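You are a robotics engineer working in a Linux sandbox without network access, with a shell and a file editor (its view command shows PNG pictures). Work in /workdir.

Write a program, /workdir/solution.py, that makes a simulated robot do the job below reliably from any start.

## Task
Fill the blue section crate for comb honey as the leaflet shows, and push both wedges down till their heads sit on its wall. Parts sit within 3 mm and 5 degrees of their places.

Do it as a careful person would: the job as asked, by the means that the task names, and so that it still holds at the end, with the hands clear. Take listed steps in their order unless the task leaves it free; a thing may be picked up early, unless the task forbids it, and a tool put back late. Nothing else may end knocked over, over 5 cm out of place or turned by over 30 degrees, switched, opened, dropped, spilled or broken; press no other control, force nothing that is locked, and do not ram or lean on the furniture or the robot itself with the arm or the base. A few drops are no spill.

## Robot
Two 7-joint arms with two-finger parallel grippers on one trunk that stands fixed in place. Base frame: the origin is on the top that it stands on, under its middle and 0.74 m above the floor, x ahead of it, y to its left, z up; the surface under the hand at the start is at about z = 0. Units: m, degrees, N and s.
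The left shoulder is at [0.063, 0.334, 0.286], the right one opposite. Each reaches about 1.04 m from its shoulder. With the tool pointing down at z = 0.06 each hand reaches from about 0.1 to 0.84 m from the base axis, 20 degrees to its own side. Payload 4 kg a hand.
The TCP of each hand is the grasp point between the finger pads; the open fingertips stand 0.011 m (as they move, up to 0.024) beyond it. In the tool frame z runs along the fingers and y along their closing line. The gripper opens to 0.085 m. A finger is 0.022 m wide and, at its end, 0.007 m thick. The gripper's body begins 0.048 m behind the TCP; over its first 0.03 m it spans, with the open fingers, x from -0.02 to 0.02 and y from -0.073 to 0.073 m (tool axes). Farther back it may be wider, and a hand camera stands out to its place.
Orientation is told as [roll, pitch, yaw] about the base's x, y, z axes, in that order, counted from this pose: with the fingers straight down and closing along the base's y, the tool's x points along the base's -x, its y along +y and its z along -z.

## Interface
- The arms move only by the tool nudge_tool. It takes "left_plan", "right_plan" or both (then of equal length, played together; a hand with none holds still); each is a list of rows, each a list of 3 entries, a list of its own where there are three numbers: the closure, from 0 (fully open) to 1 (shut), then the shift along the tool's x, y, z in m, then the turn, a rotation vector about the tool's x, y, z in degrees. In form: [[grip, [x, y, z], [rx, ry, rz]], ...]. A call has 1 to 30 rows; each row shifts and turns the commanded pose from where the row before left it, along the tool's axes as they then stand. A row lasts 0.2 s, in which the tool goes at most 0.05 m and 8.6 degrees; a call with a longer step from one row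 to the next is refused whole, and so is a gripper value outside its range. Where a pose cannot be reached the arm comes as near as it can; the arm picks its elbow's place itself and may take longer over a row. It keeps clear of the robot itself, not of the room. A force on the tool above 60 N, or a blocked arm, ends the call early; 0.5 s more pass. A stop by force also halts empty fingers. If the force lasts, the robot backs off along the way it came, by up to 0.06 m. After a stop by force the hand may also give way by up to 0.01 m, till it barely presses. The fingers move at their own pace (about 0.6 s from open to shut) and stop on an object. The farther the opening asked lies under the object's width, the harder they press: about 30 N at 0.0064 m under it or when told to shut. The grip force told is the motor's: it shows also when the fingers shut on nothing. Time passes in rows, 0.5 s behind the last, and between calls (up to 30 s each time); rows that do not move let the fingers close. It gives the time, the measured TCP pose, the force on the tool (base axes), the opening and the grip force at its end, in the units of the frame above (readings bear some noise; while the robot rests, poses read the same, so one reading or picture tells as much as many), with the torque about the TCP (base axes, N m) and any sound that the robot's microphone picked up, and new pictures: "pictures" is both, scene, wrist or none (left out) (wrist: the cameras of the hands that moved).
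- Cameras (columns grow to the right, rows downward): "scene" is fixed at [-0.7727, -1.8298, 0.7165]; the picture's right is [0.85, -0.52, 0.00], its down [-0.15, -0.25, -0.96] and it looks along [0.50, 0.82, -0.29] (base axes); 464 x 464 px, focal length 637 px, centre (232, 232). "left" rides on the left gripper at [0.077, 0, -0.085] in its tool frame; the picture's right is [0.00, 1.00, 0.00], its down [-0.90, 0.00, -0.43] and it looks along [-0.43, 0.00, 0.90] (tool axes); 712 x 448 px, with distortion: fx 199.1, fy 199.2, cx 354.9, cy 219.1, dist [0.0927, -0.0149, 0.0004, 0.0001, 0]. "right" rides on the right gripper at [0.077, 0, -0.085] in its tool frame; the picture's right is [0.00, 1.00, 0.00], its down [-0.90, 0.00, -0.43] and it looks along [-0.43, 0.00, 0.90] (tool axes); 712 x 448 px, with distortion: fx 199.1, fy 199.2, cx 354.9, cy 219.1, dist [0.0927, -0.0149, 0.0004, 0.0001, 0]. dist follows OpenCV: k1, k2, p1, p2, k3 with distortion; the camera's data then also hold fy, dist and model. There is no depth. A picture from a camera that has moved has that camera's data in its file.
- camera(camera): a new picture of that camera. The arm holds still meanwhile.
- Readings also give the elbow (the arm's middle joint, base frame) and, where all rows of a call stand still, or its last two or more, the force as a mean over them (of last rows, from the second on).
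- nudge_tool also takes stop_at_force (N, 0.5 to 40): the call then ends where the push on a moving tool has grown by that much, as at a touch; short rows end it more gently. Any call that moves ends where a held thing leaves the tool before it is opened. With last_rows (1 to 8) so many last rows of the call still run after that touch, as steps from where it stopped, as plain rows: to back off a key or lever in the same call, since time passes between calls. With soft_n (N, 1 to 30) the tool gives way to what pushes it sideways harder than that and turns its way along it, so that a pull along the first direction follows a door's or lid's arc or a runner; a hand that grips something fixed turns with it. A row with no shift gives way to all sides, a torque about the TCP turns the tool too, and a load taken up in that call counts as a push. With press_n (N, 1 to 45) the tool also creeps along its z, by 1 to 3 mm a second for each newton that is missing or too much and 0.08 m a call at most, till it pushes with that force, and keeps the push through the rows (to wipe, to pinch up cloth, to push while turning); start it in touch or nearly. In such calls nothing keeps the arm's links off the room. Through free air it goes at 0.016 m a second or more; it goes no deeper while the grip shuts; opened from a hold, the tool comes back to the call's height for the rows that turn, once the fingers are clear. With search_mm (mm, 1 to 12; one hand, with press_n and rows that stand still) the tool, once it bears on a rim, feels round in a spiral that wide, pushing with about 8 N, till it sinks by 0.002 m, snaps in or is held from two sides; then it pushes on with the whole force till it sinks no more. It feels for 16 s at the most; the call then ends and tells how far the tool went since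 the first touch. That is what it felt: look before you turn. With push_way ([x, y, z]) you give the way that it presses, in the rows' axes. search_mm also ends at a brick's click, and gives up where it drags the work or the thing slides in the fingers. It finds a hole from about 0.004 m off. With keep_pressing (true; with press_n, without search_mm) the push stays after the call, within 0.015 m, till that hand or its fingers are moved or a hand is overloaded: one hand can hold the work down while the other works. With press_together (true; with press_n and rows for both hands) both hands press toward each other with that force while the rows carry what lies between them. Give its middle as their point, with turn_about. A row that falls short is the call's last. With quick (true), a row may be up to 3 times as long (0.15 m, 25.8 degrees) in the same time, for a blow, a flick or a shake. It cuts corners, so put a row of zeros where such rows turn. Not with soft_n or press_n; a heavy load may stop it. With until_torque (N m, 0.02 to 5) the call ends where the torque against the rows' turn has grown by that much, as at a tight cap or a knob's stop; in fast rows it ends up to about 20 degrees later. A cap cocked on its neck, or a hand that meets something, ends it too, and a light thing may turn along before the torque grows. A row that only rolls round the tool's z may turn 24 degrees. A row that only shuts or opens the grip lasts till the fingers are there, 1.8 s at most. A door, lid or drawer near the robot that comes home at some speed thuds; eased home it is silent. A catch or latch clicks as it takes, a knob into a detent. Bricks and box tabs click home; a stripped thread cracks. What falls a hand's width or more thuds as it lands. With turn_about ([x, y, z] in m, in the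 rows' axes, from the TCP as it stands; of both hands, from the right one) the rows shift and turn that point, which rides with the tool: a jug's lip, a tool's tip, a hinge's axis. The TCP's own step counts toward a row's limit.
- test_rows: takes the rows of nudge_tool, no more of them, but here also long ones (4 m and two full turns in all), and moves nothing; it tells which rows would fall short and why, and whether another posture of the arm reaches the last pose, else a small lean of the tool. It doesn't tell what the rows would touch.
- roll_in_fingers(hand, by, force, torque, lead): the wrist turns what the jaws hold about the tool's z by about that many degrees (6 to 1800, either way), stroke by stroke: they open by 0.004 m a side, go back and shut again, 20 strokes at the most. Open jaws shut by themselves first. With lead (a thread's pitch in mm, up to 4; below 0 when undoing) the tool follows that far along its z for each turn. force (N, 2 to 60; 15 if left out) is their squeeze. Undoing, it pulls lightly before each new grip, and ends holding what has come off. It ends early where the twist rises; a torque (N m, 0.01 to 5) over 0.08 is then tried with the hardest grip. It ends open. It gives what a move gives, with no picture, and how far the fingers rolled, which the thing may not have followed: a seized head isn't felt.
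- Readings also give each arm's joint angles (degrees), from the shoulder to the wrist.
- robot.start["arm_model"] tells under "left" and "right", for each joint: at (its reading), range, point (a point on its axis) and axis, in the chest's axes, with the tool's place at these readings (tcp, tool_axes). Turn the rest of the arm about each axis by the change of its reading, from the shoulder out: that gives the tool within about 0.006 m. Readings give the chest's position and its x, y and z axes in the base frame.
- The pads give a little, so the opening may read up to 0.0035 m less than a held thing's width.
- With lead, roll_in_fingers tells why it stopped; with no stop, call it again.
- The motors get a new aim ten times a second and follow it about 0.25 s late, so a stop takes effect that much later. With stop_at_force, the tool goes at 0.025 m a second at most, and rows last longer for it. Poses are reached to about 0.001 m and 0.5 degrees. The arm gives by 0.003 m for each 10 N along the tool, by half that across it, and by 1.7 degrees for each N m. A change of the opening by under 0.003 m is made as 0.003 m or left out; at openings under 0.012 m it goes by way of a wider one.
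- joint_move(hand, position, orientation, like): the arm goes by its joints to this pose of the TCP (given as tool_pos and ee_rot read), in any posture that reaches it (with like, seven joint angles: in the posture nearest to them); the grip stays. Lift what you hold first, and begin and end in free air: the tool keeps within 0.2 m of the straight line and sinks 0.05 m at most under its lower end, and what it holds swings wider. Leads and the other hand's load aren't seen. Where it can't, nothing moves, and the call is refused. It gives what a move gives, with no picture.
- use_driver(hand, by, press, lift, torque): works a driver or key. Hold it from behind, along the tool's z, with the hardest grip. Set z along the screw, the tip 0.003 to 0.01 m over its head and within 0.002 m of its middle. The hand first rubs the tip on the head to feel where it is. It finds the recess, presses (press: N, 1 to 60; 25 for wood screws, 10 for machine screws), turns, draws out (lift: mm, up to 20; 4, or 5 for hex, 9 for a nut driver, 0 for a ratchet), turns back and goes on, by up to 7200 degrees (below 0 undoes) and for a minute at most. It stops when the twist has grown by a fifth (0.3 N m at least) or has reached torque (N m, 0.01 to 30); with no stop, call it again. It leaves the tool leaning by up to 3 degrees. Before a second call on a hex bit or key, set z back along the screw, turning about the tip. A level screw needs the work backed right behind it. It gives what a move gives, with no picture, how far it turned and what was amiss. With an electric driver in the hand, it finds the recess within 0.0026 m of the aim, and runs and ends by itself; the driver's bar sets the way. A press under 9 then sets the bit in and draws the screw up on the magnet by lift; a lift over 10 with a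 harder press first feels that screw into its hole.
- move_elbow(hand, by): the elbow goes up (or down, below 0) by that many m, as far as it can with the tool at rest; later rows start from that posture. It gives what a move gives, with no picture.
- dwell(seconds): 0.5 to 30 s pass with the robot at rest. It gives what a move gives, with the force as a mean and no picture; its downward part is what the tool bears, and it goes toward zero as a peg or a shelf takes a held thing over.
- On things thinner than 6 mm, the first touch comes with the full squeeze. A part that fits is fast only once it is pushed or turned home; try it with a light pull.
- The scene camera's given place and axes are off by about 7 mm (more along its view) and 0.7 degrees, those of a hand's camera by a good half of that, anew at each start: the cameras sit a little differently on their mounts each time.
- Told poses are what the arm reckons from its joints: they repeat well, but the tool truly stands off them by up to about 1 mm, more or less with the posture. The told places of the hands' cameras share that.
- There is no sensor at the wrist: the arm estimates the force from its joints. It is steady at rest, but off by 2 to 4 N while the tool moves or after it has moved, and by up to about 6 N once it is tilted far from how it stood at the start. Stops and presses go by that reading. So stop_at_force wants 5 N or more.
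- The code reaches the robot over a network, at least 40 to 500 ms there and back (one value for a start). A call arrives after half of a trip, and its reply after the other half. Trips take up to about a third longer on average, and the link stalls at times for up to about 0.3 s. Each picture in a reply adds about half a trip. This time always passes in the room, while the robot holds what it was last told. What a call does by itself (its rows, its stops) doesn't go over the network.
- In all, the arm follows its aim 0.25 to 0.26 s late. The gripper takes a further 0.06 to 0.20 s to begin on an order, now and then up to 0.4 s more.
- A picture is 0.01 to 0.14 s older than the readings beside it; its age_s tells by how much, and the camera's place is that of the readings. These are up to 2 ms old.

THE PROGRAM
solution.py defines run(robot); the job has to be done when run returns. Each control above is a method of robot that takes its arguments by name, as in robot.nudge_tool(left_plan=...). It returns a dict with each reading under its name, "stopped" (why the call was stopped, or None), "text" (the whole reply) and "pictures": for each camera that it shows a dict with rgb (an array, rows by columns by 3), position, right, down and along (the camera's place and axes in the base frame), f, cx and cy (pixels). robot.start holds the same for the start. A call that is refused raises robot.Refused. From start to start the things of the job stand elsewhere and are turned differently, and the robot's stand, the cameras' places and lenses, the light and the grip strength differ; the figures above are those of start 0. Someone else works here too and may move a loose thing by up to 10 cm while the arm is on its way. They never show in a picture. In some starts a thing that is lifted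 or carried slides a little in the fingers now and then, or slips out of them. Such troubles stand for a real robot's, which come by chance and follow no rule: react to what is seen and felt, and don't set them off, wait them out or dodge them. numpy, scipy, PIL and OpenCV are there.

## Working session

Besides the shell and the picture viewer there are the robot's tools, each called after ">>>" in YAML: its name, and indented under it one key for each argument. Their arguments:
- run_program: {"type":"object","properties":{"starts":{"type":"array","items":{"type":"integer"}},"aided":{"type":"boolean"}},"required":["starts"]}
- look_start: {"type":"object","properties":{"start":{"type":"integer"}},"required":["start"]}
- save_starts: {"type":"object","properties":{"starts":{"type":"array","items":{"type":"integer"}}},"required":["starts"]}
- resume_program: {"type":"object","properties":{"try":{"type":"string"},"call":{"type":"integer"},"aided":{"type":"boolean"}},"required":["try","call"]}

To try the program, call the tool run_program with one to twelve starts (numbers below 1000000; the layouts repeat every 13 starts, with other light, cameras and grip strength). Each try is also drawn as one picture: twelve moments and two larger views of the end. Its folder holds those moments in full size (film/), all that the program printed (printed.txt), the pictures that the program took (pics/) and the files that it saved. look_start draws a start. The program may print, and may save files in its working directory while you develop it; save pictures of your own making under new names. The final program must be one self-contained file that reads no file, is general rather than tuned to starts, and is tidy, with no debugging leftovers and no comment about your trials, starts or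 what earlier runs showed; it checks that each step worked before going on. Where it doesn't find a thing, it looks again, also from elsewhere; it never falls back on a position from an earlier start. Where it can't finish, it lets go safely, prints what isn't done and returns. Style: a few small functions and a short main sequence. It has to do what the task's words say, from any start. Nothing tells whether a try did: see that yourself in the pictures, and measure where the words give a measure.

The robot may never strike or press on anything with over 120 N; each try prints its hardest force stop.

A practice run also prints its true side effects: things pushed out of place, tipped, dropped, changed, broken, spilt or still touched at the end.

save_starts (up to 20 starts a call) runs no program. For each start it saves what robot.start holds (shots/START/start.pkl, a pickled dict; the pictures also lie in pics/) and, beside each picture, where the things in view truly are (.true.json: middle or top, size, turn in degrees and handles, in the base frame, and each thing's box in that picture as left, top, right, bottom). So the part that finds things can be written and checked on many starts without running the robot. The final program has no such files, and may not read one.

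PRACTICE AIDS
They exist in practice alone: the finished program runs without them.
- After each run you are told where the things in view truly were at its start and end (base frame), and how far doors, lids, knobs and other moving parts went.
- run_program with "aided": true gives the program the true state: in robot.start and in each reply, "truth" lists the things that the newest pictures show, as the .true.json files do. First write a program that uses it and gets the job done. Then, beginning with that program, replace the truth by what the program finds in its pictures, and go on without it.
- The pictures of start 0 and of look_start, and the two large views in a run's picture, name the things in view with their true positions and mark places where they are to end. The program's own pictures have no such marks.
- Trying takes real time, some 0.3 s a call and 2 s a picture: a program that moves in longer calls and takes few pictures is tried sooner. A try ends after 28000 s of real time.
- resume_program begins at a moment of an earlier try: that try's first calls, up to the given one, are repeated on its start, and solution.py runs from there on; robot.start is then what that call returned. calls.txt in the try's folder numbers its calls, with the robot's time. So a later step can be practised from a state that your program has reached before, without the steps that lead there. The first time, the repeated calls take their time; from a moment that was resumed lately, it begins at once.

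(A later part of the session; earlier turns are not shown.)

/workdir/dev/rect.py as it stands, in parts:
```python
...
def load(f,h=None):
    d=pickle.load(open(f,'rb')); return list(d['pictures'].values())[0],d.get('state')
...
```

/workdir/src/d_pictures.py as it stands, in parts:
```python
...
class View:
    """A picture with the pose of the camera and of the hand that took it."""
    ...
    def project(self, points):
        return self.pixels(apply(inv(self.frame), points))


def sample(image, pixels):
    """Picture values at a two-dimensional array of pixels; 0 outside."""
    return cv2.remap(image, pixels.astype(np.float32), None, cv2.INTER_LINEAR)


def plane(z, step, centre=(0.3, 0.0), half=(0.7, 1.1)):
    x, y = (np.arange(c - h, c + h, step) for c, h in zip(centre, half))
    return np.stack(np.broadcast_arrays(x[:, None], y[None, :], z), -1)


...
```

```bash
cd /workdir && for f in dev/lay.py dev/lib.py dev/mont.py dev/rect.py dev/feas.py dev/t_wall.py dev/base0.py truth.py; do echo "#### $f"; cat $f; done
```

```text
#### dev/lay.py
import json,glob,numpy as np
def layout(k):
    seen=[]
    for d in glob.glob('/workdir/shots/*'):
        if int(d.split('/')[-1])%13!=k: continue
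        for t in json.load(open(d+'/pics/000_scene.true.json'))['things']:
            if 'size' in t and not any(s['name']==t['name'] and np.linalg.norm(np.subtract(s['centre'],t['centre']))<0.02 for s in seen): seen.append(t)
    return seen
WALL={0:(0,.64),1:(0,.59),2:(180,.25),3:(180,.25),4:(180,.25),5:(135,.33),6:(0,.64),7:(135,.33),8:(180,.3),9:(180,.25),10:(180,.3),11:(180,.25),12:(0,.64)}
#### dev/lib.py
import glob,pickle,sys,json
sys.path.insert(0,'/workdir/dev')
for f in sorted(glob.glob('/workdir/src/*.py')): exec(compile(open(f).read(),f,'exec'))
from lay import layout,WALL
np.set_printoptions(precision=3,suppress=True,linewidth=200)
#### dev/mont.py
import sys,pickle,cv2,numpy as np
def load(f):
    if f.endswith('.pkl'):
        d=pickle.load(open(f,'rb')); p=list(d['pictures'].values())[0] if 'pictures' in d else d
        return p['rgb'][...,::-1].copy()
    return cv2.imread(f)
if __name__=='__main__':
    out=sys.argv[1]; cols=int(sys.argv[2]); sc=float(sys.argv[3]); 
    ims=[]
    for f in sys.argv[4:]:
        im=load(f)
        if sc<0: im=im[::-1,::-1].copy()
        im=cv2.resize(im,None,fx=abs(sc),fy=abs(sc),interpolation=cv2.INTER_CUBIC if abs(sc)>1 else cv2.INTER_AREA)
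        cv2.putText(im,f.split('/')[-1],(3,14),0,0.5,(255,0,255),1); ims.append(im)
    H=max(i.shape[0] for i in ims);W=max(i.shape[1] for i in ims)
    ims=[np.pad(i,((0,H-i.shape[0]),(0,W-i.shape[1]),(0,0))) for i in ims]
    while len(ims)%cols: ims.append(np.zeros_like(ims[0]))
    cv2.imwrite(out,np.vstack([np.hstack(ims[i:i+cols]) for i in range(0,len(ims),cols)]))
#### dev/rect.py
import pickle,cv2,numpy as np
def load(f,h=None):
    d=pickle.load(open(f,'rb')); return list(d['pictures'].values())[0],d.get('state')
def proj(p,X):
    d=X-p['position']; z=d@p['along']; x=d@p['right']/z; y=d@p['down']/z
    k1,k2,p1,p2,_=p['dist']; r=x*x+y*y; g=1+k1*r+k2*r*r
    return np.stack([p['cx']+p['f']*(x*g+2*p1*x*y+p2*(r+2*x*x)),p['cy']+p['fy']*(y*g+p1*(r+2*y*y)+2*p2*x*y)],-1)
def rect(p,O,ex,ey,xr,yr,s,grid=10,gain=1):
    """mm ranges, s px/mm; ey is up"""
    xs=np.arange(xr[0],xr[1],1/s);ys=np.arange(yr[1],yr[0],-1/s)
    X=np.array(O)+xs[None,:,None]*np.array(ex)/1000+ys[:,None,None]*np.array(ey)/1000
    u=proj(p,X).astype(np.float32)
    im=cv2.remap(p['rgb'][...,::-1],u[...,0]-0.5,u[...,1]-0.5,cv2.INTER_CUBIC)
    if gain!=1: im=(255*(im/255.)**(1/gain)).astype(np.uint8)
    for gx in range(-300,300,grid):
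        for gy in range(-300,300,grid):
            cv2.circle(im,(int(round((gx-xr[0])*s)),int(round((yr[1]-gy)*s))),1,(255,0,255) if gx and gy else (0,255,255),-1)
        if gx%(2*grid)==0:
            cv2.putText(im,str(gx),(int((gx-xr[0])*s)-8,10),0,0.4,(255,255,0));cv2.putText(im,str(gx),(0,int((yr[1]-gx)*s)+4),0,0.4,(255,255,0))
    return im
#### dev/feas.py
import sys; sys.path.insert(0,'/workdir/dev')
exec(open('/workdir/src/a_geometry.py').read()); exec(open('/workdir/src/c_arms.py').read())
from lay import *
from types import SimpleNamespace as NS
LEAFLET_FOOT,LEAFLET_HEIGHT=0.26,0.27
SHAPES={'crate':NS(boxes=[box((-114,114),(62.5,66.5),(0,75)),box((-114,114),(-62.5,-66.5),(0,75)),box((110,114),(-66,66),(0,75)),box((-110,-114),(-66,66),(0,75))]),
'section':NS(boxes=[box((-54,54),(-24,24),(0,108))]),'separator':NS(boxes=[box((-118,118),(-1.5,1.5),(0,74))]),
'follower':NS(boxes=[box((-108,108),(-5,5),(0,85)),box((-30,30),(-5,5),(85,135))]),'wedge':NS(boxes=[box((-12,12),(-10,10),(0,82))])}
K={'section crate':'crate','honey section':'section','slotted separator':'separator','follower board':'follower','wedge':'wedge'}
TOP={'section':.108,'separator':.074,'follower':.135,'wedge':.082}
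OPEN={'section':(.07,.052),'separator':(.02,.012),'follower':(.03,.02),'wedge':(.044,.03)}
def grasps(kind):
    offs={'section':[0,.025,-.025],'separator':[0,.03,-.03,.06,-.06,.085,-.085],'follower':[0],'wedge':[0]}[kind]
    for tilt,side,off in product(range(-50,51,10),(0,180),offs):
        depth=0.018-0.011*abs(np.sin(np.radians(tilt)))
        yield abs(tilt)+abs(off)*300,(tilt,side,off),pose(yaw=90 if kind=='wedge' else 0)@pose(off,0,TOP[kind]-depth)@pose(pitch=tilt)@pose(yaw=side)@DOWN@pose(z=-0.022)
def ok(room,h,T,pts,up):
    Ts=np.array([raised(T,z) for z in np.linspace(0,up,4)])
    if room.thing_gap(Ts[:2],pts).min()<0.001: return None
    for sw in (0,20,-20,40,-40):
        q=posture(h,Ts,sw)
        if joint_room(q).min()>4 and np.abs(np.diff(q[:,6])).max()<90 and room.robot_gap(h,q,pts).min()>MARG: return sw
MARG=float(sys.argv[1])
for k in range(13):
    th=[NS(kind=K[t['name']],pose=pose(t['centre'][0],t['centre'][1],t['foot_top_z'][0],yaw=t['yaw'])) for t in layout(k) if t['name'] in K]
    a,c=WALL[k];wall=np.array([np.cos(np.radians(a)),np.sin(np.radians(a)),c])
    crate=[t for t in th if t.kind=='crate'][0]
    steps=[('separator',pose(0,.012,.0155))]+[('section',pose(x,y,.005)) for y in (.038,-.03) for x in (-.055,.055)]+[('follower',pose(0,-.045,.005))]+[('wedge',pose(x,-.0605,.038)) for x in(-.066,.066)]
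    placed=[crate]
    print('== layout',k)
    for kind,P in steps:
        res=[]
        cache={}
        for part in [t for t in th if t.kind==kind=='wedge']:
            best=None
            for cost,name,G in sorted(grasps(kind),key=lambda g:g[0]):
                for h in HANDS:
                    park=np.array([90*(1 if h=='right' else -1),10,0,85,0,85,0.])*JOINT_SIGN[other(h)]
                    if ok(Room(wall,[t for t in th if t is not part],park),h,part.pose@G,hand_points(OPEN[kind][0]),0.07) is None: continue
                    for fl in (0,180) if kind!='wedge' else (0,):
                        if (name,h,fl) not in cache: cache[name,h,fl]=ok(Room(wall,placed,park),h,crate.pose@P@pose(yaw=fl)@G,hand_points(OPEN[kind][1]),0.12 if kind=='section' else 0.09)
                        if cache[name,h,fl] is not None: best=(h[0],)+name
                    if best: break
                if best: break
            res.append(best)
        print('  ',kind,(P[:2,3]*1000).round(),' '.join('--' if r is None else f'{r[0]}{r[1]}/{r[2]}/{int(r[3]*1000)}' for r in res))
        placed.append(NS(kind=kind,pose=crate.pose@P@pose(y=0.015 if kind=='section' and P[1,3]<0 else 0)))
#### dev/t_wall.py
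exec(open('/workdir/dev/lib.py').read())
res={}
for d in glob.glob('/workdir/shots/*'):
    s=int(d.split('/')[-1]); st=pickle.load(open(d+'/start.pkl','rb'))
    w=find_wall([View(c,p) for c,p in st['pictures'].items()])
    res.setdefault(s%13,[]).append(f'{s}:({np.degrees(np.arctan2(w[1],w[0])):.0f},{w[2]:.3f})')
for k in sorted(res): print(k,WALL[k],*res[k])
#### dev/base0.py
import numpy as np, cv2, pickle, json
from scipy.spatial.transform import Rotation as Rot
R0=np.diag([-1.,1,-1])
def ori(yaw,pitch=0,roll=0):
    # pitch/roll about the yawed axes
    return Rot.from_euler('xyz',[roll,pitch,yaw],degrees=True).as_matrix()@R0
class Bot:
    def __init__(s,robot):
        s.r=robot; s.last=robot.start; s.grip={'left':0.,'right':0.}; s.n=0
    def pose(s,h):
        e=s.last[h+'_ee_rot']
        return np.array(s.last[h+'_tool_pos']),ori(e[2],e[1],e[0])
    def rows(s,h,p,R,step=0.04,turn=8.0,grip=None):
        p0,Ra=s.pose(h)
        rv=Rot.from_matrix(Ra.T@R).as_rotvec()
        n=int(max(1,np.ceil(np.linalg.norm(p-p0)/step),np.ceil(np.degrees(np.linalg.norm(rv))/turn)))
        out=[];Rc=Ra
        g=s.grip[h] if grip is None else grip
        s.grip[h]=g
        for i in range(n):
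            out.append([g,(Rc.T@(p-p0)/n).tolist(),np.degrees(rv/n).tolist()])
            Rc=Rc@Rot.from_rotvec(rv/n).as_matrix()
        return out
    def go(s,h,p,R,step=0.04,grip=None,pictures='none',**k):
        p=np.array(p,float)
        rows=s.rows(h,p,R,step,grip=grip)
        for i in range(0,len(rows),30):
            s.last=s.r.nudge_tool(**{h+'_plan':rows[i:i+30]},pictures=pictures if i+30>=len(rows) else 'none',**k)
            if s.last['stopped']: break
        q,Rq=s.pose(h)
        print(h,'go',np.round(p,4),'err',np.round((q-p)*1000,1),np.round(np.degrees(Rot.from_matrix(Rq@R.T).as_rotvec()),1),'F',s.last[h+'_ft_force'],'w',s.last[h+'_gripper_width'],s.last[h+'_finger_force'],'J',s.last[h+'_joint angles'],s.last['stopped'],'t',s.last['time'])
        return s.last
    def shot(s,h,name):
        r=s.r.camera(camera=h)
        pickle.dump({k:v for k,v in r.items()},open(f'{name}.pkl','wb'))
        return r
    def look(s,h,target,dist,yaw,tilt,name):
        """camera axis through target, tilt from straight down"""
        R=ori(yaw,-(tilt-25.6))
        al=R@np.array([-0.432,0,0.902])
        c=np.array(target)-al*dist
        p=c-R@np.array([0.077,0,-0.085])
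        s.go(h,p,R)
        return s.shot(h,name)
#### truth.py
import json,glob,sys
for s in sys.argv[1:]:
    seen={}
    for c in ['scene','left','right']:
        try: d=json.load(open(f'shots/{s}/pics/000_{c}.true.json'))
        except Exception as e: continue
        for t in d['things']:
            seen.setdefault((t['name'],tuple(t['centre'])),[t,[]])[1].append(c)
    import pickle
    st=pickle.load(open(f'shots/{s}/start.pkl','rb'))
    print('==',s,st['left_tool_pos'],st['left_ee_rot'],st['right_tool_pos'],st['right_ee_rot'],st['pictures']['scene']['position'])
    for k,(t,c) in sorted(seen.items()):
        print('  ',t['name'],t['centre'],t.get('size'),t.get('yaw'),t.get('tilt'),c)
```

```bash
cd /workdir && cat solution.py; python truth.py 0 1 2 5 | cut -c1-170; cat shots/0/pics/000_scene.true.json | head -c 2500
```

```text
"""Fills the section crate as its leaflet shows: separator, back row, front row, follower, wedges."""
from dataclasses import dataclass, field
from itertools import product

import cv2
import numpy as np
from scipy import ndimage
from scipy.spatial.transform import Rotation

MM = 0.001
HANDS = ("left", "right")


class Trouble(Exception):
    """A step did not work."""


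# ---------------------------------------------------------------- geometry

def pose(x=0.0, y=0.0, z=0.0, roll=0.0, pitch=0.0, yaw=0.0):
    T = np.eye(4)
    T[:3, :3] = Rotation.from_euler("xyz", [roll, pitch, yaw], degrees=True).as_matrix()
    T[:3, 3] = x, y, z
    return T


def twist(v):
    """The pose made of a shift v[:3] and a rotation vector v[3:]."""
    T = np.eye(4)
    T[:3, :3] = cv2.Rodrigues(np.array(v[3:], float))[0]
    T[:3, 3] = v[:3]
    return T


def between(A, B):
    """Shift and rotation vector from pose A to pose B, in A's axes."""
    D = inv(A) @ B
    return np.r_[D[:3, 3], Rotation.from_matrix(D[:3, :3]).as_rotvec()]


def apply(T, points):
    return points @ np.swapaxes(T[..., :3, :3], -1, -2) + T[..., None, :3, 3]


def raised(T, height):
    return pose(z=height) @ T


def norm(v):
    return np.linalg.norm(v, axis=-1)


def box(x, y, z):
    """Low and high corner in m, from three ranges in mm."""
    return np.sort(np.array([x, y, z], float)).T * MM


def box_points(boxes, step):
    """Points on the faces of boxes."""
    points = []
    for low, high in boxes:
        axes = [np.linspace(a, b, int(np.ceil((b - a) / step)) + 1) for a, b in zip(low, high)]
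        grid = np.array(list(product(*axes)))
        points.append(grid[(np.isclose(grid, low) | np.isclose(grid, high)).any(1)])
    return np.vstack(points)


def box_distance(points, corners):
    d = np.maximum(corners[0] - points, points - corners[1])
    return norm(np.maximum(d, 0)) + np.minimum(d.max(-1), 0)


def rod_distance(points, a, b, radius):
    along = b - a
    t = np.clip(((points - a) * along).sum(-1) / (along * along).sum(-1), 0, 1)
    return norm(points - a - t[..., None] * along) - radius


inv = np.linalg.inv
DOWN = np.diag([-1.0, 1.0, -1.0, 1.0])


# ---------------------------------------------------------------- the arms' shape and reach

SHOULDER = {"left": np.array([0.06, 0.33, 0.2857]), "right": np.array([0.06, -0.33, 0.2857])}
JOINT_SIGN = {"left": np.array([-1, 1, 1, 1, 1, 1, 1]), "right": np.array([1, 1, -1, 1, -1, 1, -1])}
UPPER_ARM, FOREARM, HAND_LENGTH, LINK_RADIUS = 0.4208, 0.3144, 0.3095, 0.047
JOINT_RANGE = np.array([[-175, -126, -175, 2, -175, -117, -175], [175, 126, 175, 145, 175, 117, 175]])
FLANGE = np.diag([-1.0, -1.0, 1.0])
FULL_OPENING = 0.085
MAST = [((0, 0, 0), (0, 0, 0.03), 0.05), ((0.025, 0, 0.085), (-0.09, 0, 0.085), 0.033),
        ((-0.005, 0, 0.1), (-0.14, 0, 0.76), 0.022), ((-0.14, -0.03, 0.85), (-0.14, 0.03, 0.85), 0.07)]


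def fingertip(opening):
    """How far the fingertips stand beyond the TCP."""
    return np.interp(opening, [0, 0.024, 0.048, 0.06, 0.085], [0.024, 0.0235, 0.021, 0.019, 0.0115])


def finger_boxes(opening):
    w, t = opening / 2 / MM, fingertip(opening) / MM
    elbow = np.interp(opening, [0, 0.06, 0.085], [-62, -80, -88])
    boxes = []
    for s in (-1, 1):
        boxes += [box((-11, 11), (s * w, s * (w + 6.5)), (t - 38, t)),
                  box((-8, 8), (s * (w + 6.5), s * (w + 13)), (t - 38, t - 5)),
                  box((-14, 14), (s * w, s * (w + 30)), (t - 52, t - 39))]
        for k in np.linspace(0, 1, 5):
            y, z = w + 24 + k * (36 - w), t - 48 + k * (elbow - t + 48)
            boxes.append(box((-14, 14), (s * (y - 7), s * (y + 7)), (z - 7, z + 7)))
        for k in np.linspace(0, 1, 4):
            y, z = w + 6 + k * (7 - w), t - 43 - k * (15 + t - 43)
            boxes.append(box((-19.5, 19.5), (s * (y - 6), s * (y + 6)), (z - 6, z + 6)))
    return boxes + [box((-20, 20), (-32, 32), (-80, -48)), box((-32, 32), (-42, 42), (-100, -72))]


def hand_points(opening):
    body = [box((-34, 34), (-34, 34), (-190, -100)), box((62, 104), (-16, 16), (-114, -66)),
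            box((34, 86), (-46, 46), (-178, -150)), box((-62, -34), (-18, 18), (-122, -84))]
    return np.vstack([box_points(finger_boxes(opening), 0.015), box_points(body, 0.028)])


def turn(axis, angles):
    return Rotation.from_rotvec(np.outer(angles, np.eye(3)["xyz".index(axis)])).as_matrix()


def links(hand, joints):
    """Elbows, wrists and tool poses for rows of joint angles."""
    a = np.radians(np.atleast_2d(joints) * JOINT_SIGN[hand]).T
    R = turn("z", a[0]) @ turn("y", a[1])
    elbow = SHOULDER[hand] + UPPER_ARM * R[:, :, 2]
    R = R @ turn("z", a[2]) @ turn("y", a[3])
    wrist = elbow + FOREARM * R[:, :, 2]
    R = R @ turn("z", a[4]) @ turn("y", a[5]) @ turn("z", a[6]) @ FLANGE
    T = np.tile(np.eye(4), (len(R), 1, 1))
    T[:, :3, :3], T[:, :3, 3] = R, wrist + HAND_LENGTH * R[:, :, 2]
    return elbow, wrist, T


def posture(hand, tools, swivel=0.0):
    """Elbow-up joint angles for tool poses, NaN where they are out of reach."""
    tools = np.reshape(tools, (-1, 4, 4))
    reach = tools[:, :3, 3] - HAND_LENGTH * tools[:, :3, 2] - SHOULDER[hand]
    length = norm(reach)[:, None]
    along = reach / length
    side = np.cross([0, 0, 1], along)
    side /= norm(side)[:, None]
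    out = np.cos(np.radians(swivel)) * np.cross(along, side) + np.sin(np.radians(swivel)) * side
    cos = (UPPER_ARM ** 2 + length ** 2 - FOREARM ** 2) / (2 * UPPER_ARM * length)
    reached, cos = cos[:, 0] < 1, np.minimum(cos, 1)
    upper = cos * along + np.sqrt(1 - cos ** 2) * out
    lean = np.where((upper * along)[:, :2].sum(1) < 0, -1, 1)
    a1, a2 = np.arctan2(lean * upper[:, 1], lean * upper[:, 0]), lean * np.arccos(np.clip(upper[:, 2], -1, 1))
    R = turn("z", a1) @ turn("y", a2)
    fore = np.einsum("nji,nj->ni", R, reach - UPPER_ARM * upper)
    a3, a4 = np.arctan2(fore[:, 1], fore[:, 0]), np.arctan2(norm(fore[:, :2]), fore[:, 2])
    M = np.swapaxes(R @ turn("z", a3) @ turn("y", a4), 1, 2) @ tools[:, :3, :3] @ FLANGE
    a5, a6 = np.arctan2(M[:, 1, 2], M[:, 0, 2]), np.arccos(np.clip(M[:, 2, 2], -1, 1))
    joints = np.degrees(np.c_[a1, a2, a3, a4, a5, a6, np.arctan2(M[:, 2, 1], -M[:, 2, 0])]) * JOINT_SIGN[hand]
    return np.where(reached[:, None], joints, np.nan)


def joint_room(joints):
    """Degrees left to the nearest joint limit; a stretched elbow counts as one."""
    room = np.minimum(joints - JOINT_RANGE[0], JOINT_RANGE[1] - joints)
    room[..., 3] = np.minimum(room[..., 3], (joints[..., 3] - 10) / 2)
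    return np.nan_to_num(room.min(-1), nan=-90)


def arm_rods(hand, joints):
    (elbow,), (wrist,), (T,) = links(hand, joints)
    a, b, c, d, e = apply(T, np.array([[0, 0, -0.08], [0, 0.04, -0.05], [0, -0.04, -0.05], [0.08, 0, -0.09], [0.06, 0, -0.16]]))
    return [(SHOULDER[hand], elbow, LINK_RADIUS), (elbow, wrist, LINK_RADIUS), (wrist, a, LINK_RADIUS),
            (b, c, 0.06), (d, e, 0.04)]


def other(hand):
    return HANDS[hand == "left"]


@dataclass
class Room:
    """What an arm has to keep clear of."""
    wall: np.ndarray
    things: list
    other_arm: np.ndarray

    def robot_gap(self, hand, joints, points):
        """For each posture, the distance of arm, hand and load from the rest of the robot and the wall."""
        elbow, wrist, T = links(hand, joints)
        shoulder = SHOULDER[hand] + 0 * elbow
        k = np.linspace(0, 1, 7)[:, None, None]
        upper, fore, neck = (np.swapaxes(a + k * (b - a), 0, 1) for a, b in
                             ((shoulder + 0.3 * (elbow - shoulder), elbow), (elbow, wrist), (wrist, wrist + 0.13 * T[:, :3, 2])))
        cloud = np.concatenate([upper, fore, neck, apply(T, points)], 1)
        radius = np.where(np.arange(cloud.shape[1]) < 21, LINK_RADIUS, 0)
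        foot = np.array([1, 1, 0])
        gap = self.wall[2] - cloud[..., :2] @ self.wall[:2] - 0.02
        far = SHOULDER[other(hand)]
        for a, b, r in MAST + arm_rods(other(hand), self.other_arm) + [(far * foot, far, LINK_RADIUS + 0.005)]:
            gap = np.minimum(gap, rod_distance(cloud, np.array(a), np.array(b), r))
        own = np.minimum(rod_distance(cloud[:, 14:], SHOULDER[hand] * foot, SHOULDER[hand], LINK_RADIUS + 0.005),
                         rod_distance(cloud[:, 14:], shoulder[:, None], elbow[:, None], LINK_RADIUS))
        gap[:, 14:] = np.minimum(gap[:, 14:], own)
        return (gap - radius).min(1)

    def thing_gap(self, tools, points):
        """For each tool pose, the distance of points that ride on it from the bench and what stands there."""
        cloud = apply(np.reshape(tools, (-1, 4, 4)), points)
        before_leaflets = self.wall[2] - LEAFLET_FOOT - cloud[..., :2] @ self.wall[:2]
        gap = np.maximum(cloud[..., 2] - LEAFLET_HEIGHT, 0.81 * before_leaflets + 0.59 * cloud[..., 2])
        gap = np.minimum(gap + 0.02 * (cloud[..., 2] < 0.14), cloud[..., 2]).min(1)
        for thing in self.things:
            near = (cloud[..., 2] < 0.2) & (norm(cloud[..., :2] - thing.pose[:2, 3]) < 0.2)
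            if near.any():
                local, d = apply(inv(thing.pose), cloud[near]), np.ones(near.shape)
                d[near] = np.min([box_distance(local, b) for b in SHAPES[thing.kind].boxes], 0)
                gap = np.minimum(gap, d.min(1))
        return gap

import time
def tool(r,h):
    e=r[h+'_ee_rot'];return pose(*r[h+'_tool_pos'],*e)@DOWN
def jm(robot,h,q):
    T=links(h,q)[2][0]
    e=Rotation.from_matrix((T@DOWN)[:3,:3]).as_euler('xyz',degrees=True)
    return robot.joint_move(hand=h,position=T[:3,3].tolist(),orientation=e.tolist(),like=np.ravel(q).tolist())
def run(robot):
    h='left'
    np.set_printoptions(precision=2,suppress=True,linewidth=200)
    T=pose(0.5,0.2,0.25,yaw=150)@DOWN
    t0=time.time()
    r=jm(robot,h,posture(h,T)[0]); print('real',time.time()-t0,r['time'])
    cmd=T.copy()
    def step(v,n=1,tail=0,**k):
        nonlocal cmd,r
        v=np.array(v,float)
        rows=[[0,(v[:3]*MM/n).tolist(),(v[3:]/n).tolist()]]*n+[[0,[0,0,0],[0,0,0]]]*tail
        r=robot.nudge_tool(left_plan=rows,pictures='none',**k)
        for i in range(n): cmd=cmd@twist(np.r_[v[:3]*MM,np.radians(v[3:])]/n)
        e=between(cmd,tool(r,h)); print(v,n,tail,'err',e[:3]*1000,np.degrees(e[3:]),r['left_ft_force'],r['time'],r['stopped'])
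    step([0]*6)
    for i in range(5): step([0.4,0,0,0,0,0])
    for i in range(5): step([0,0.4,0,0,0,0])
    for i in range(4): step([0,0,0,0,0,0.2])
    step([0,0,60,0,0,0],2); step([0]*6); step([0]*6,1,5)
    step([0,0,-60,0,0,0],2); step([0]*6)
    step([0,0,60,0,0,0],12,stop_at_force=6); step([0]*6)
    for i in range(4): step([0,0,10,0,0,0],2,stop_at_force=6)
    step([0,0,-100,0,0,0],3,3)
    step([50,0,0,0,0,0],2);step([0,50,0,0,0,0],2);step([-50,-50,0,0,0,0],2)
    room=Room(np.array([1,0,5.]),[],np.array(r['right_joint angles']))
    pts=hand_points(0.085)
    for yaw,tilt,z in [(180,0,0.15),(90,0,0.15),(30,0,0.15),(180,25,0.15),(90,0,0.25),(180,0,0.25),(180,-25,0.2),(180,40,0.12),(20,40,0.15)]:
        A=pose(0.06,0.33,0,yaw=-45)@pose(0.3,0,z)@pose(pitch=tilt)@pose(yaw=yaw)@DOWN
        r=jm(robot,h,posture(h,A)[0])
        d=A[:3,:3].T@np.array([-.7071,.7071,0])*0.01
        t=robot.test_rows(left_plan=[[0,d.tolist(),[0,0,0]]]*28)['text']
        Ts=np.array([A@twist(np.r_[d*i,0,0,0]) for i in range(1,29)]);q=posture(h,Ts)
        g=room.robot_gap(h,np.nan_to_num(q),pts);jr=joint_room(q)
        print(yaw,tilt,z,t[:260]); print('   gap',(g*1000).round().astype(int)[4:].tolist(),'\n   room',jr.round().astype(int)[4:].tolist())
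    for yaw,z in [(180,0.15),(90,0.25),(270,0.25),(270,0.2)]:
        A=pose(0.25,0,z,yaw=yaw)@DOWN
        r=jm(robot,h,posture(h,A)[0])
        d=A[:3,:3].T@np.array([-1,0,0])*0.01
        t=robot.test_rows(left_plan=[[0,d.tolist(),[0,0,0]]]*28)['text']
        Ts=np.array([A@twist(np.r_[d*i,0,0,0]) for i in range(1,29)]);q=posture(h,Ts)
        g=room.robot_gap(h,np.nan_to_num(q),pts);jr=joint_room(q)
        print(yaw,z,t[:260]); print('   gap',(g*1000).round().astype(int)[10:].tolist())
    print('real',time.time()-t0,r['time'])
== 0 [0.4598, -0.004, 0.3686] [0.0, 0.0, 0.0] [0.064, -0.8021, 0.2889] [0.1, 0.1, 0.1] [-0.7727 -1.8298  0.7165]
   board rack [0.263, -0.693, 0.021] [0.16, 0.1, 0.042] -80.0 0 ['scene', 'left', 'right']
   follower board [0.287, -0.689, 0.078] [0.216, 0.01, 0.135] -80.0 0 ['scene', 'left', 'right']
   honey section [0.01, -0.211, 0.054] [0.108, 0.048, 0.108] -78.0 0 ['scene', 'left', 'right']
   honey section [0.094, -0.151, 0.054] [0.108, 0.048, 0.108] -90.0 0 ['scene', 'left', 'right']
   honey section [0.192, -0.138, 0.054] [0.108, 0.048, 0.108] -95.0 0 ['scene', 'left', 'right']
   honey section [0.284, -0.156, 0.054] [0.108, 0.048, 0.108] -74.0 0 ['scene', 'left', 'right']
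   section crate [0.216, -0.371, 0.038] [0.228, 0.133, 0.075] 90.0 0 ['scene', 'left', 'right']
   slotted separator [0.238, -0.698, 0.047] [0.236, 0.003, 0.074] -80.0 0 ['scene', 'left', 'right']
   wedge [0.118, -0.612, 0.051] [0.024, 0.02, 0.082] -93.0 0 ['scene', 'left', 'right']
   wedge [0.123, -0.543, 0.051] [0.024, 0.02, 0.082] -93.0 0 ['scene', 'left', 'right']
   wedge rack [0.119, -0.577, 0.03] [0.13, 0.06, 0.06] -93.0 0 ['scene', 'left', 'right']
   yellow fittings box left lid wing [0.064, -1.102, 0.002] None None None ['scene', 'left', 'right']
   yellow fittings box lid [0.165, -1.105, 0.002] None None None ['scene', 'left', 'right']
   yellow fittings box lid flap [0.165, -1.015, 0.002] None None None ['scene', 'left', 'right']
== 1 [0.4695, 0.4155, 0.3577] [0.1, 0.0, -0.1] [0.3754, -0.0257, 0.3309] [0.0, 0.0, 0.0] [-0.126  -0.0955  1.0528]
   board rack [0.205, -0.204, 0.021] [0.16, 0.1, 0.042] -74.0 0 ['scene', 'left', 'right']
   follower board [0.229, -0.198, 0.078] [0.216, 0.01, 0.135] -74.0 0 ['scene', 'left', 'right']
   honey section [-0.001, 0.095, 0.054] [0.108, 0.048, 0.108] -6.0 0 ['scene', 'left', 'right']
   honey section [0.04, 0.224, 0.054] [0.108, 0.048, 0.108] -6.0 0 ['scene', 'left', 'right']
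   honey section [0.217, 0.392, 0.054] [0.108, 0.048, 0.108] 63.0 0 ['scene', 'left', 'right']
   honey section [0.23, 0.269, 0.054] [0.108, 0.048, 0.108] 8.0 0 ['scene', 'left', 'right']
   section crate [0.162, 0.058, 0.038] [0.228, 0.133, 0.075] -90.0 0 ['scene', 'left', 'right']
   section crate leaflet [0.424, 0.104, 0.133] [0.42, 0.193, 0.265] -85.0 0 ['scene', 'left', 'right']
   slotted separator [0.18, -0.211, 0.047] [0.236, 0.003, 0.074] -74.0 0 ['scene', 'left', 'right']
   wedge [0.002, -0.212, 0.051] [0.024, 0.02, 0.082] -112.0 0 ['scene', 'left', 'right']
   wedge [0.028, -0.147, 0.051] [0.024, 0.02, 0.082] -112.0 0 ['scene', 'left', 'right']
== 2 [0.4092, 0.4755, 0.3569] [0.0, 0.0, 0.0] [0.3689, 0.0747, 0.3654] [0.1, -0.1, 0.0] [ 0.9618 -0.0509  0.5615]
   follower board [0.128, 0.807, 0.078] [0.216, 0.01, 0.135] 86.0 0 ['scene', 'left', 'right']
   honey section [0.054, 0.167, 0.054] [0.108, 0.048, 0.108] -30.0 0 ['scene', 'left', 'right']
   honey section [0.196, 0.231, 0.054] [0.108, 0.048, 0.108] 89.0 0 ['scene', 'left', 'right']
   honey section [0.344, 0.485, 0.054] [0.108, 0.048, 0.108] -107.0 0 ['scene', 'left', 'right']
   honey section [0.35, 0.272, 0.054] [0.108, 0.048, 0.108] -47.0 0 ['scene', 'left', 'right']
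   scrap tray [0.275, -0.105, 0.015] [0.13, 0.13, 0.03] 90.0 0 ['scene', 'left', 'right']
   section crate [0.215, 0.462, 0.038] [0.228, 0.133, 0.075] 91.0 0 ['scene', 'left', 'right']
   slotted separator [0.178, 0.804, 0.047] [0.236, 0.003, 0.074] 86.0 0 ['scene', 'left', 'right']
   wedge [0.366, 0.649, 0.051] [0.024, 0.02, 0.082] 86.0 0 ['scene', 'left', 'right']
   wedge [0.371, 0.718, 0.051] [0.024, 0.02, 0.082] 86.0 0 ['scene', 'left', 'right']
   wedge rack [0.371, 0.683, 0.03] [0.13, 0.06, 0.06] 86.0 0 ['scene', 'left', 'right']
== 5 [0.4006, 0.4883, 0.3055] [0.0, 0.0, 0.1] [0.4988, -0.3354, 0.2459] [0.0, 0.0, 0.0] [1.7412 0.6675 0.4363]
   board rack [0.606, 0.51, 0.021] [0.16, 0.1, 0.042] 59.0 0 ['scene', 'left', 'right']
   follower board [0.585, 0.523, 0.078] [0.216, 0.01, 0.135] 59.0 0 ['scene', 'left', 'right']
   honey section [0.351, 0.063, 0.054] [0.108, 0.048, 0.108] -137.0 0 ['scene', 'left', 'right']
   honey section [0.385, 0.25, 0.054] [0.108, 0.048, 0.108] 70.0 0 ['scene', 'left', 'right']
   honey section [0.418, -0.05, 0.054] [0.108, 0.048, 0.108] 71.0 0 ['scene', 'left', 'right']
   honey section [0.508, 0.347, 0.054] [0.108, 0.048, 0.108] 131.0 0 ['scene', 'left', 'right']
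   section crate [0.587, 0.178, 0.038] [0.228, 0.133, 0.075] 44.0 0 ['scene', 'left', 'right']
   section crate leaflet [0.332, 0.579, 0.133] [0.42, 0.193, 0.265] 47.0 0 ['scene', 'left', 'right']
   slotted separator [0.628, 0.498, 0.047] [0.236, 0.003, 0.074] 59.0 0 ['scene', 'left', 'right']
   wedge [0.635, 0.372, 0.051] [0.024, 0.02, 0.082] 30.0 0 ['scene', 'left', 'right']
   wedge [0.696, 0.408, 0.051] [0.024, 0.02, 0.082] 30.0 0 ['scene', 'left', 'right']
   wedge rack [0.667, 0.388, 0.03] [0.13, 0.06, 0.06] 30.0 0 ['scene', 'left', 'right']
{"time_s": 0.0, "things": [{"name": "section crate", "centre": [0.216, -0.371, 0.038], "size": [0.228, 0.133, 0.075], "yaw": 90.0, "tilt": 0, "foot_top_z": [0.0, 0.075], "box": [223, 249, 301, 301]}, {"name": "slotted separator", "centre": [0.238, -0.698, 0.047], "size": [0.236, 0.003, 0.074], "yaw": -80.0, "tilt": 0, "foot_top_z": [0.01, 0.084], "box": [302, 284, 376, 337]}, {"name": "honey section", "centre": [0.01, -0.211, 0.054], "size": [0.108, 0.048, 0.108], "yaw": -78.0, "tilt": 0, "foot_top_z": [0.0, 0.108], "box": [156, 243, 191, 289]}, {"name": "honey section", "centre": [0.094, -0.151, 0.054], "size": [0.108, 0.048, 0.108], "yaw": -90.0, "tilt": 0, "foot_top_z": [0.0, 0.108], "box": [174, 234, 191, 251]}, {"name": "honey section", "centre": [0.192, -0.138, 0.054], "size": [0.108, 0.048, 0.108], "yaw": -95.0, "tilt": 0, "foot_top_z": [0.0, 0.108], "box": [223, 235, 228, 256]}, {"name": "honey section", "centre": [0.284, -0.156, 0.054], "size": [0.108, 0.048, 0.108], "yaw": -74.0, "tilt": 0, "foot_top_z": [0.0, 0.108], "box": [224, 226, 258, 264]}, {"name": "follower board", "centre": [0.287, -0.689, 0.078], "size": [0.216, 0.01, 0.135], "yaw": -80.0, "tilt": 0, "foot_top_z": [0.01, 0.145], "box": [316, 268, 386, 332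]}, {"name": "wedge", "centre": [0.123, -0.543, 0.051], "size": [0.024, 0.02, 0.082], "yaw": -93.0, "tilt": 0, "foot_top_z": [0.01, 0.092], "box": [261, 281, 272, 295]}, {"name": "wedge", "centre": [0.118, -0.612, 0.051], "size": [0.024, 0.02, 0.082], "yaw": -93.0, "tilt": 0, "foot_top_z": [0.01, 0.092], "box": [274, 290, 286, 305]}, {"name": "wedge rack", "centre": [0.119, -0.577, 0.03], "size": [0.13, 0.06, 0.06], "yaw": -93.0, "tilt": 0, "foot_top_z": [0.0, 0.06], "box": [250, 292, 294, 331]}, {"name": "board rack", "centre": [0.263, -0.693, 0.021], "size": [0.16, 0.1, 0.042], "yaw": -80.0, "tilt": 0, "foot_top_z": [0.0, 0.042], "box": [307, 301, 366, 340]}, {"name": "yellow fittings box lid flap", "centre": [0.165, -1.015, 0.002], "handles": [[0.165, -1.002, 0.002]], "moves": "turns", "axis": [1.0, 0.0, 0.0], "pivot": [0.165, -1.034, 0.002], "now": 0.0, "shut_open": [90.0, 0.0], "box": [377, 377, 437, 404]}, {"name": "yellow fittings box left lid wing", "centre": [0.064, -1.102, 0.002], "handles": [[0.051, -1.091, 0.002]], "moves": "turns", "axis": [0.0, 1.0, 0.0], "pivot": [0.083, -1.105, 0.002], "now": 0.0, "shut_open": [90.0, 0.0], "box": [377, 406, 436, 442]}, {"name": "yellow fittings box lid", "centre": [0.165, -1.105, 0.002]
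```

View /workdir/start0/pics/000_left.png

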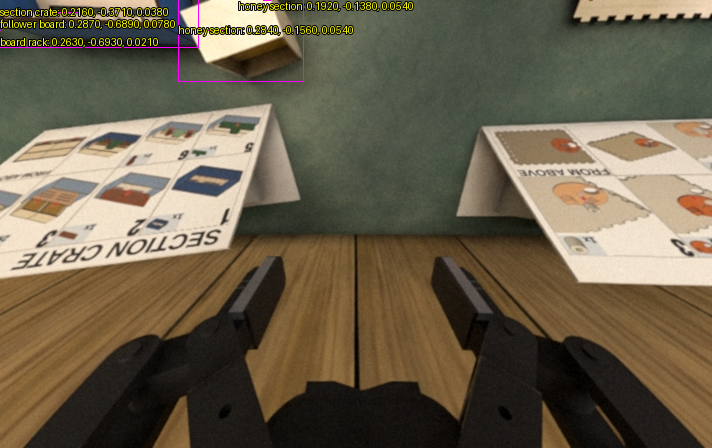

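```bash
cd /workdir && python dev/mont.py /tmp/m.png 4 0.75 $(for s in 0 1 2 3 4 5 6 20 8 9 10 11 12; do echo shots/$s/pics/000_scene.png; done)
```

```text
(no output)
```

View /tmp/m.png

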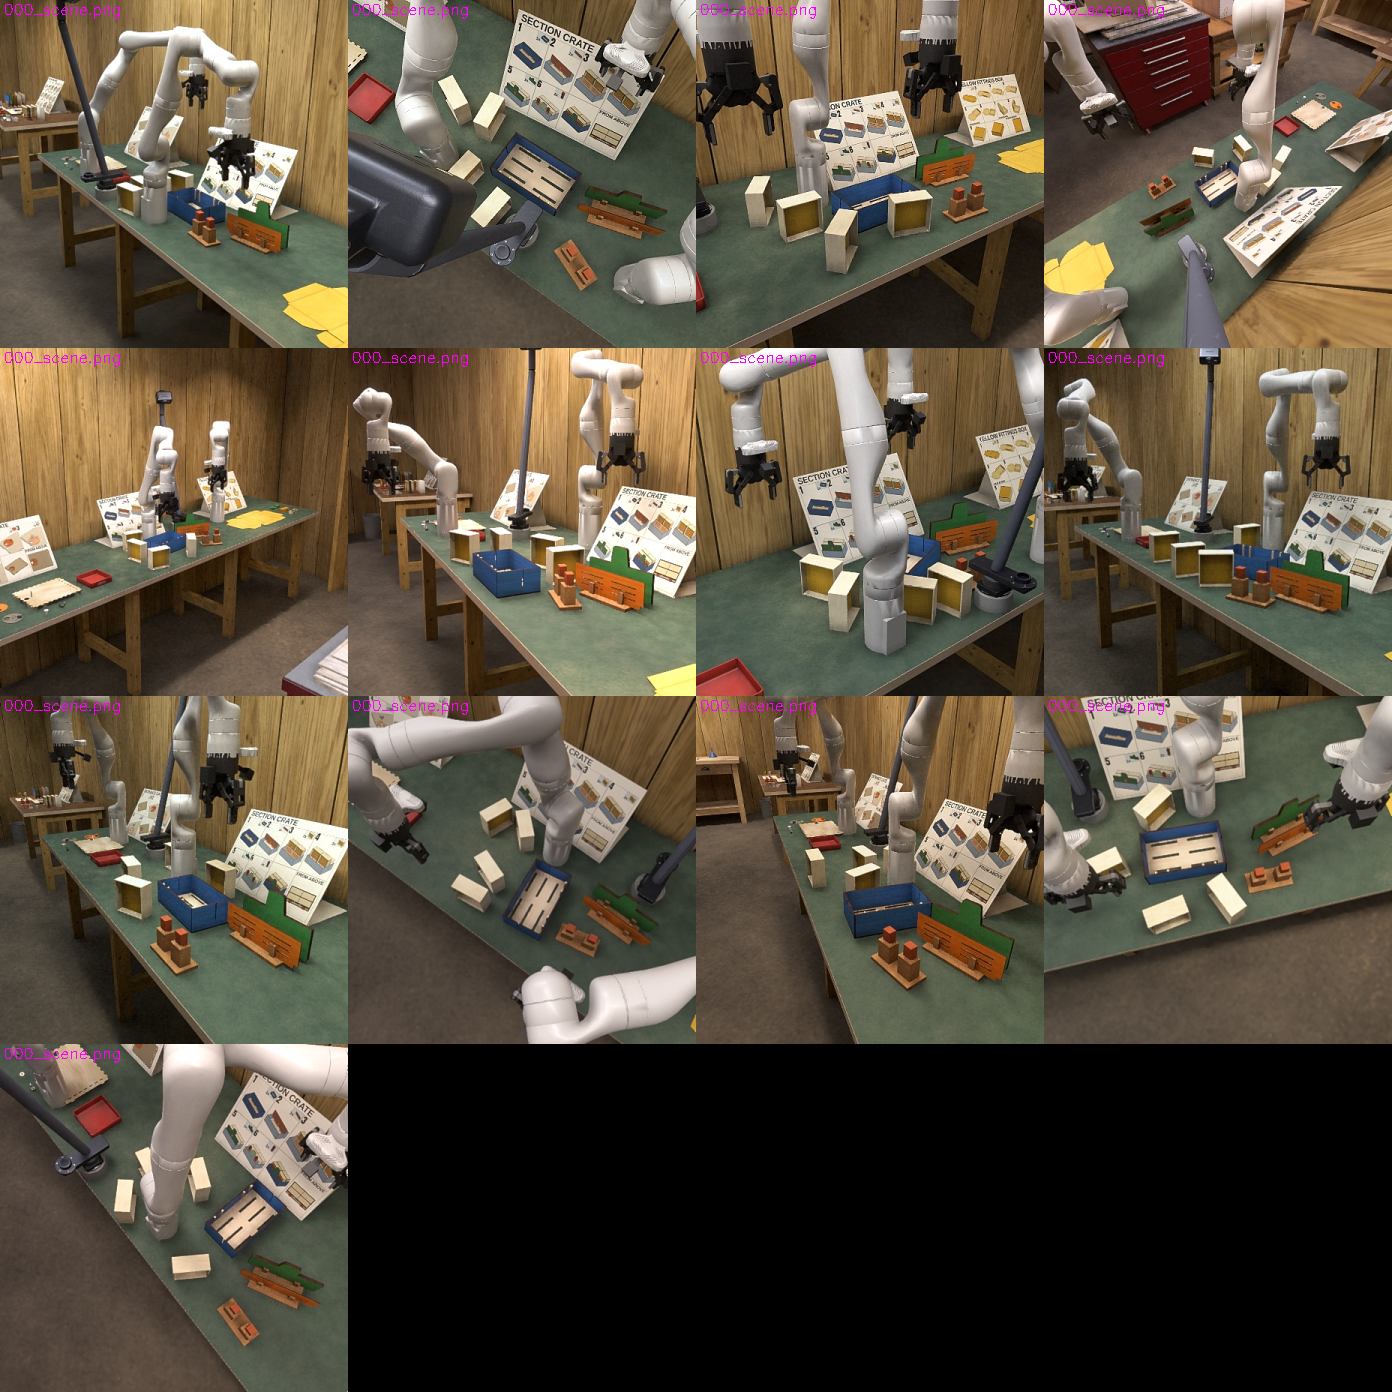

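```bash
cd /workdir && ls runs/003_start12 runs/005_start5 runs/006_start5 && python dev/mont.py /tmp/m.png 2 -1 runs/003_start12/c0.pkl runs/003_start12/c1.pkl runs/003_start12/c2.pkl $(ls runs/006_start5/*.pkl | head -5)
```

```text
runs/003_start12:
c0.pkl
c1.pkl
c2.pkl
calls.txt
film
film.png
l0.pkl
l1.pkl
l2.pkl
l3.pkl
l4.pkl
pics
printed.txt
solution.py

runs/005_start5:
calls.txt
f0.pkl
f1.pkl
f2.pkl
f3.pkl
f4.pkl
film
film.png
pics
printed.txt
r0.pkl
s0.pkl
s1.pkl
s2.pkl
s3.pkl
s4.pkl
solution.py
w0.pkl
w1.pkl
w2.pkl
w3.pkl
w4.pkl
w5.pkl
x0.pkl
x1.pkl
x2.pkl
x3.pkl
x4.pkl

runs/006_start5:
calls.txt
f0.pkl
f1.pkl
f2.pkl
f3.pkl
f4.pkl
film
film.png
g0.pkl
g1.pkl
g2.pkl
g3.pkl
h0.pkl
h1.pkl
h2.pkl
h3.pkl
pics
printed.txt
s0.pkl
s1.pkl
s2.pkl
s3.pkl
s4.pkl
solution.py
w0.pkl
w1.pkl
w2.pkl
x0.pkl
x1.pkl
x2.pkl
x3.pkl
x4.pkl
x5.pkl
x6.pkl
```

View /tmp/m.png

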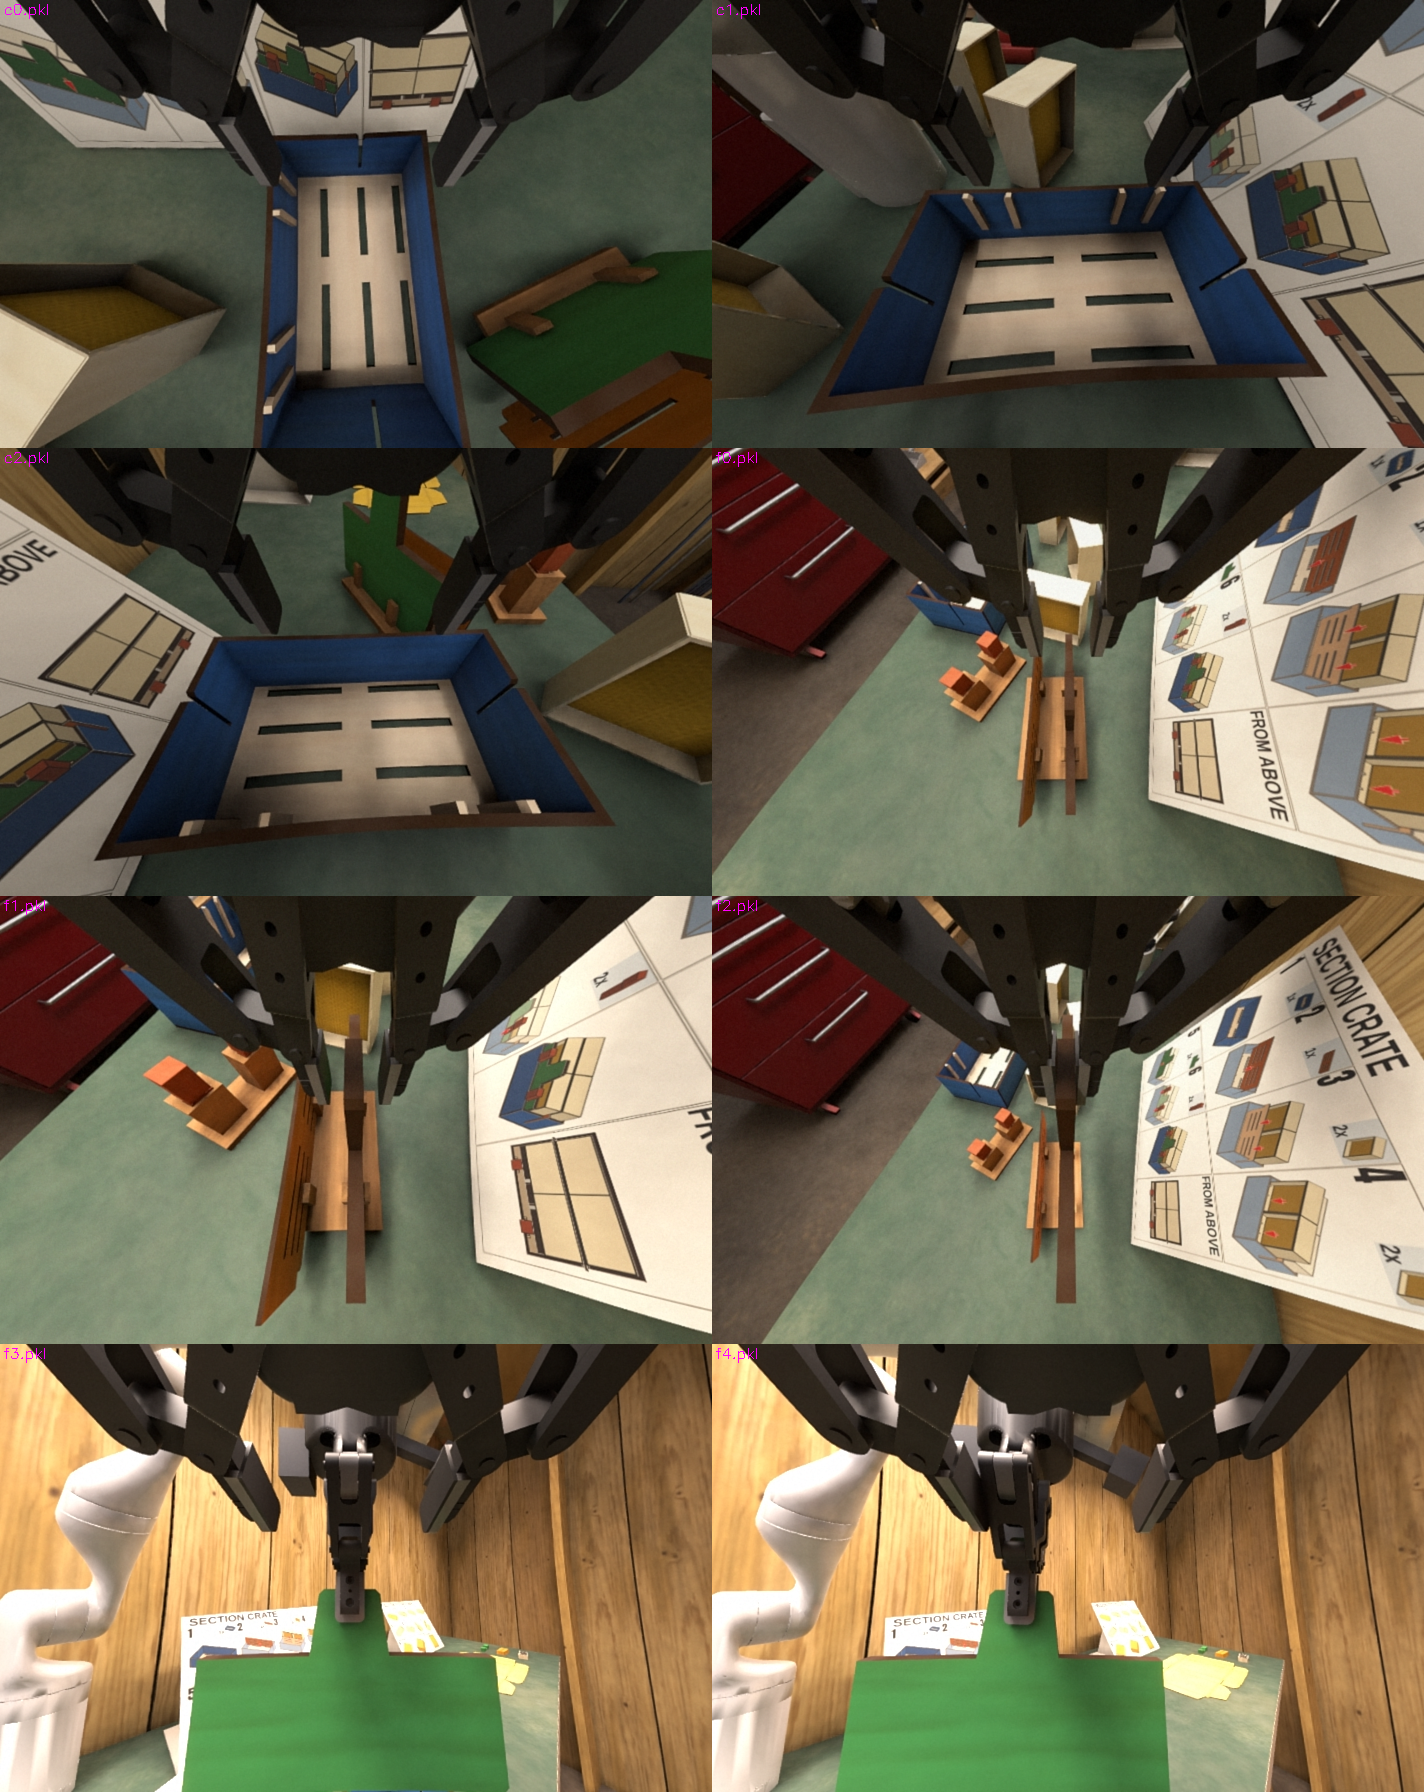

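```bash
cd /workdir && cat > /tmp/w.py <<'E'
exec(open('/workdir/dev/lib.py').read())
ims=[]
for s in (5,44,33,20,38,12,0,10):
    st=pickle.load(open(f'shots/{s}/start.pkl','rb'))
    views=[View(c,p) for c,p in st['pictures'].items()]
    grid=plane(0.0,0.006)
    row=[]
    for v in views: row.append(sample(v.rgb,v.project(grid)).astype(np.uint8)[::-1,::-1,::-1])
    seen=[np.max([sample(v.maps[n],v.project(grid)) for v in views],0)>0.7 for n in ('floor','bench','wood')]
    row.append((np.stack(seen,-1)*255).astype(np.uint8)[::-1,::-1])
    ims.append(np.hstack(row))
cv2.imwrite('/tmp/m.png',np.vstack(ims))
E
python /tmp/w.py
```

```text
(no output)
```

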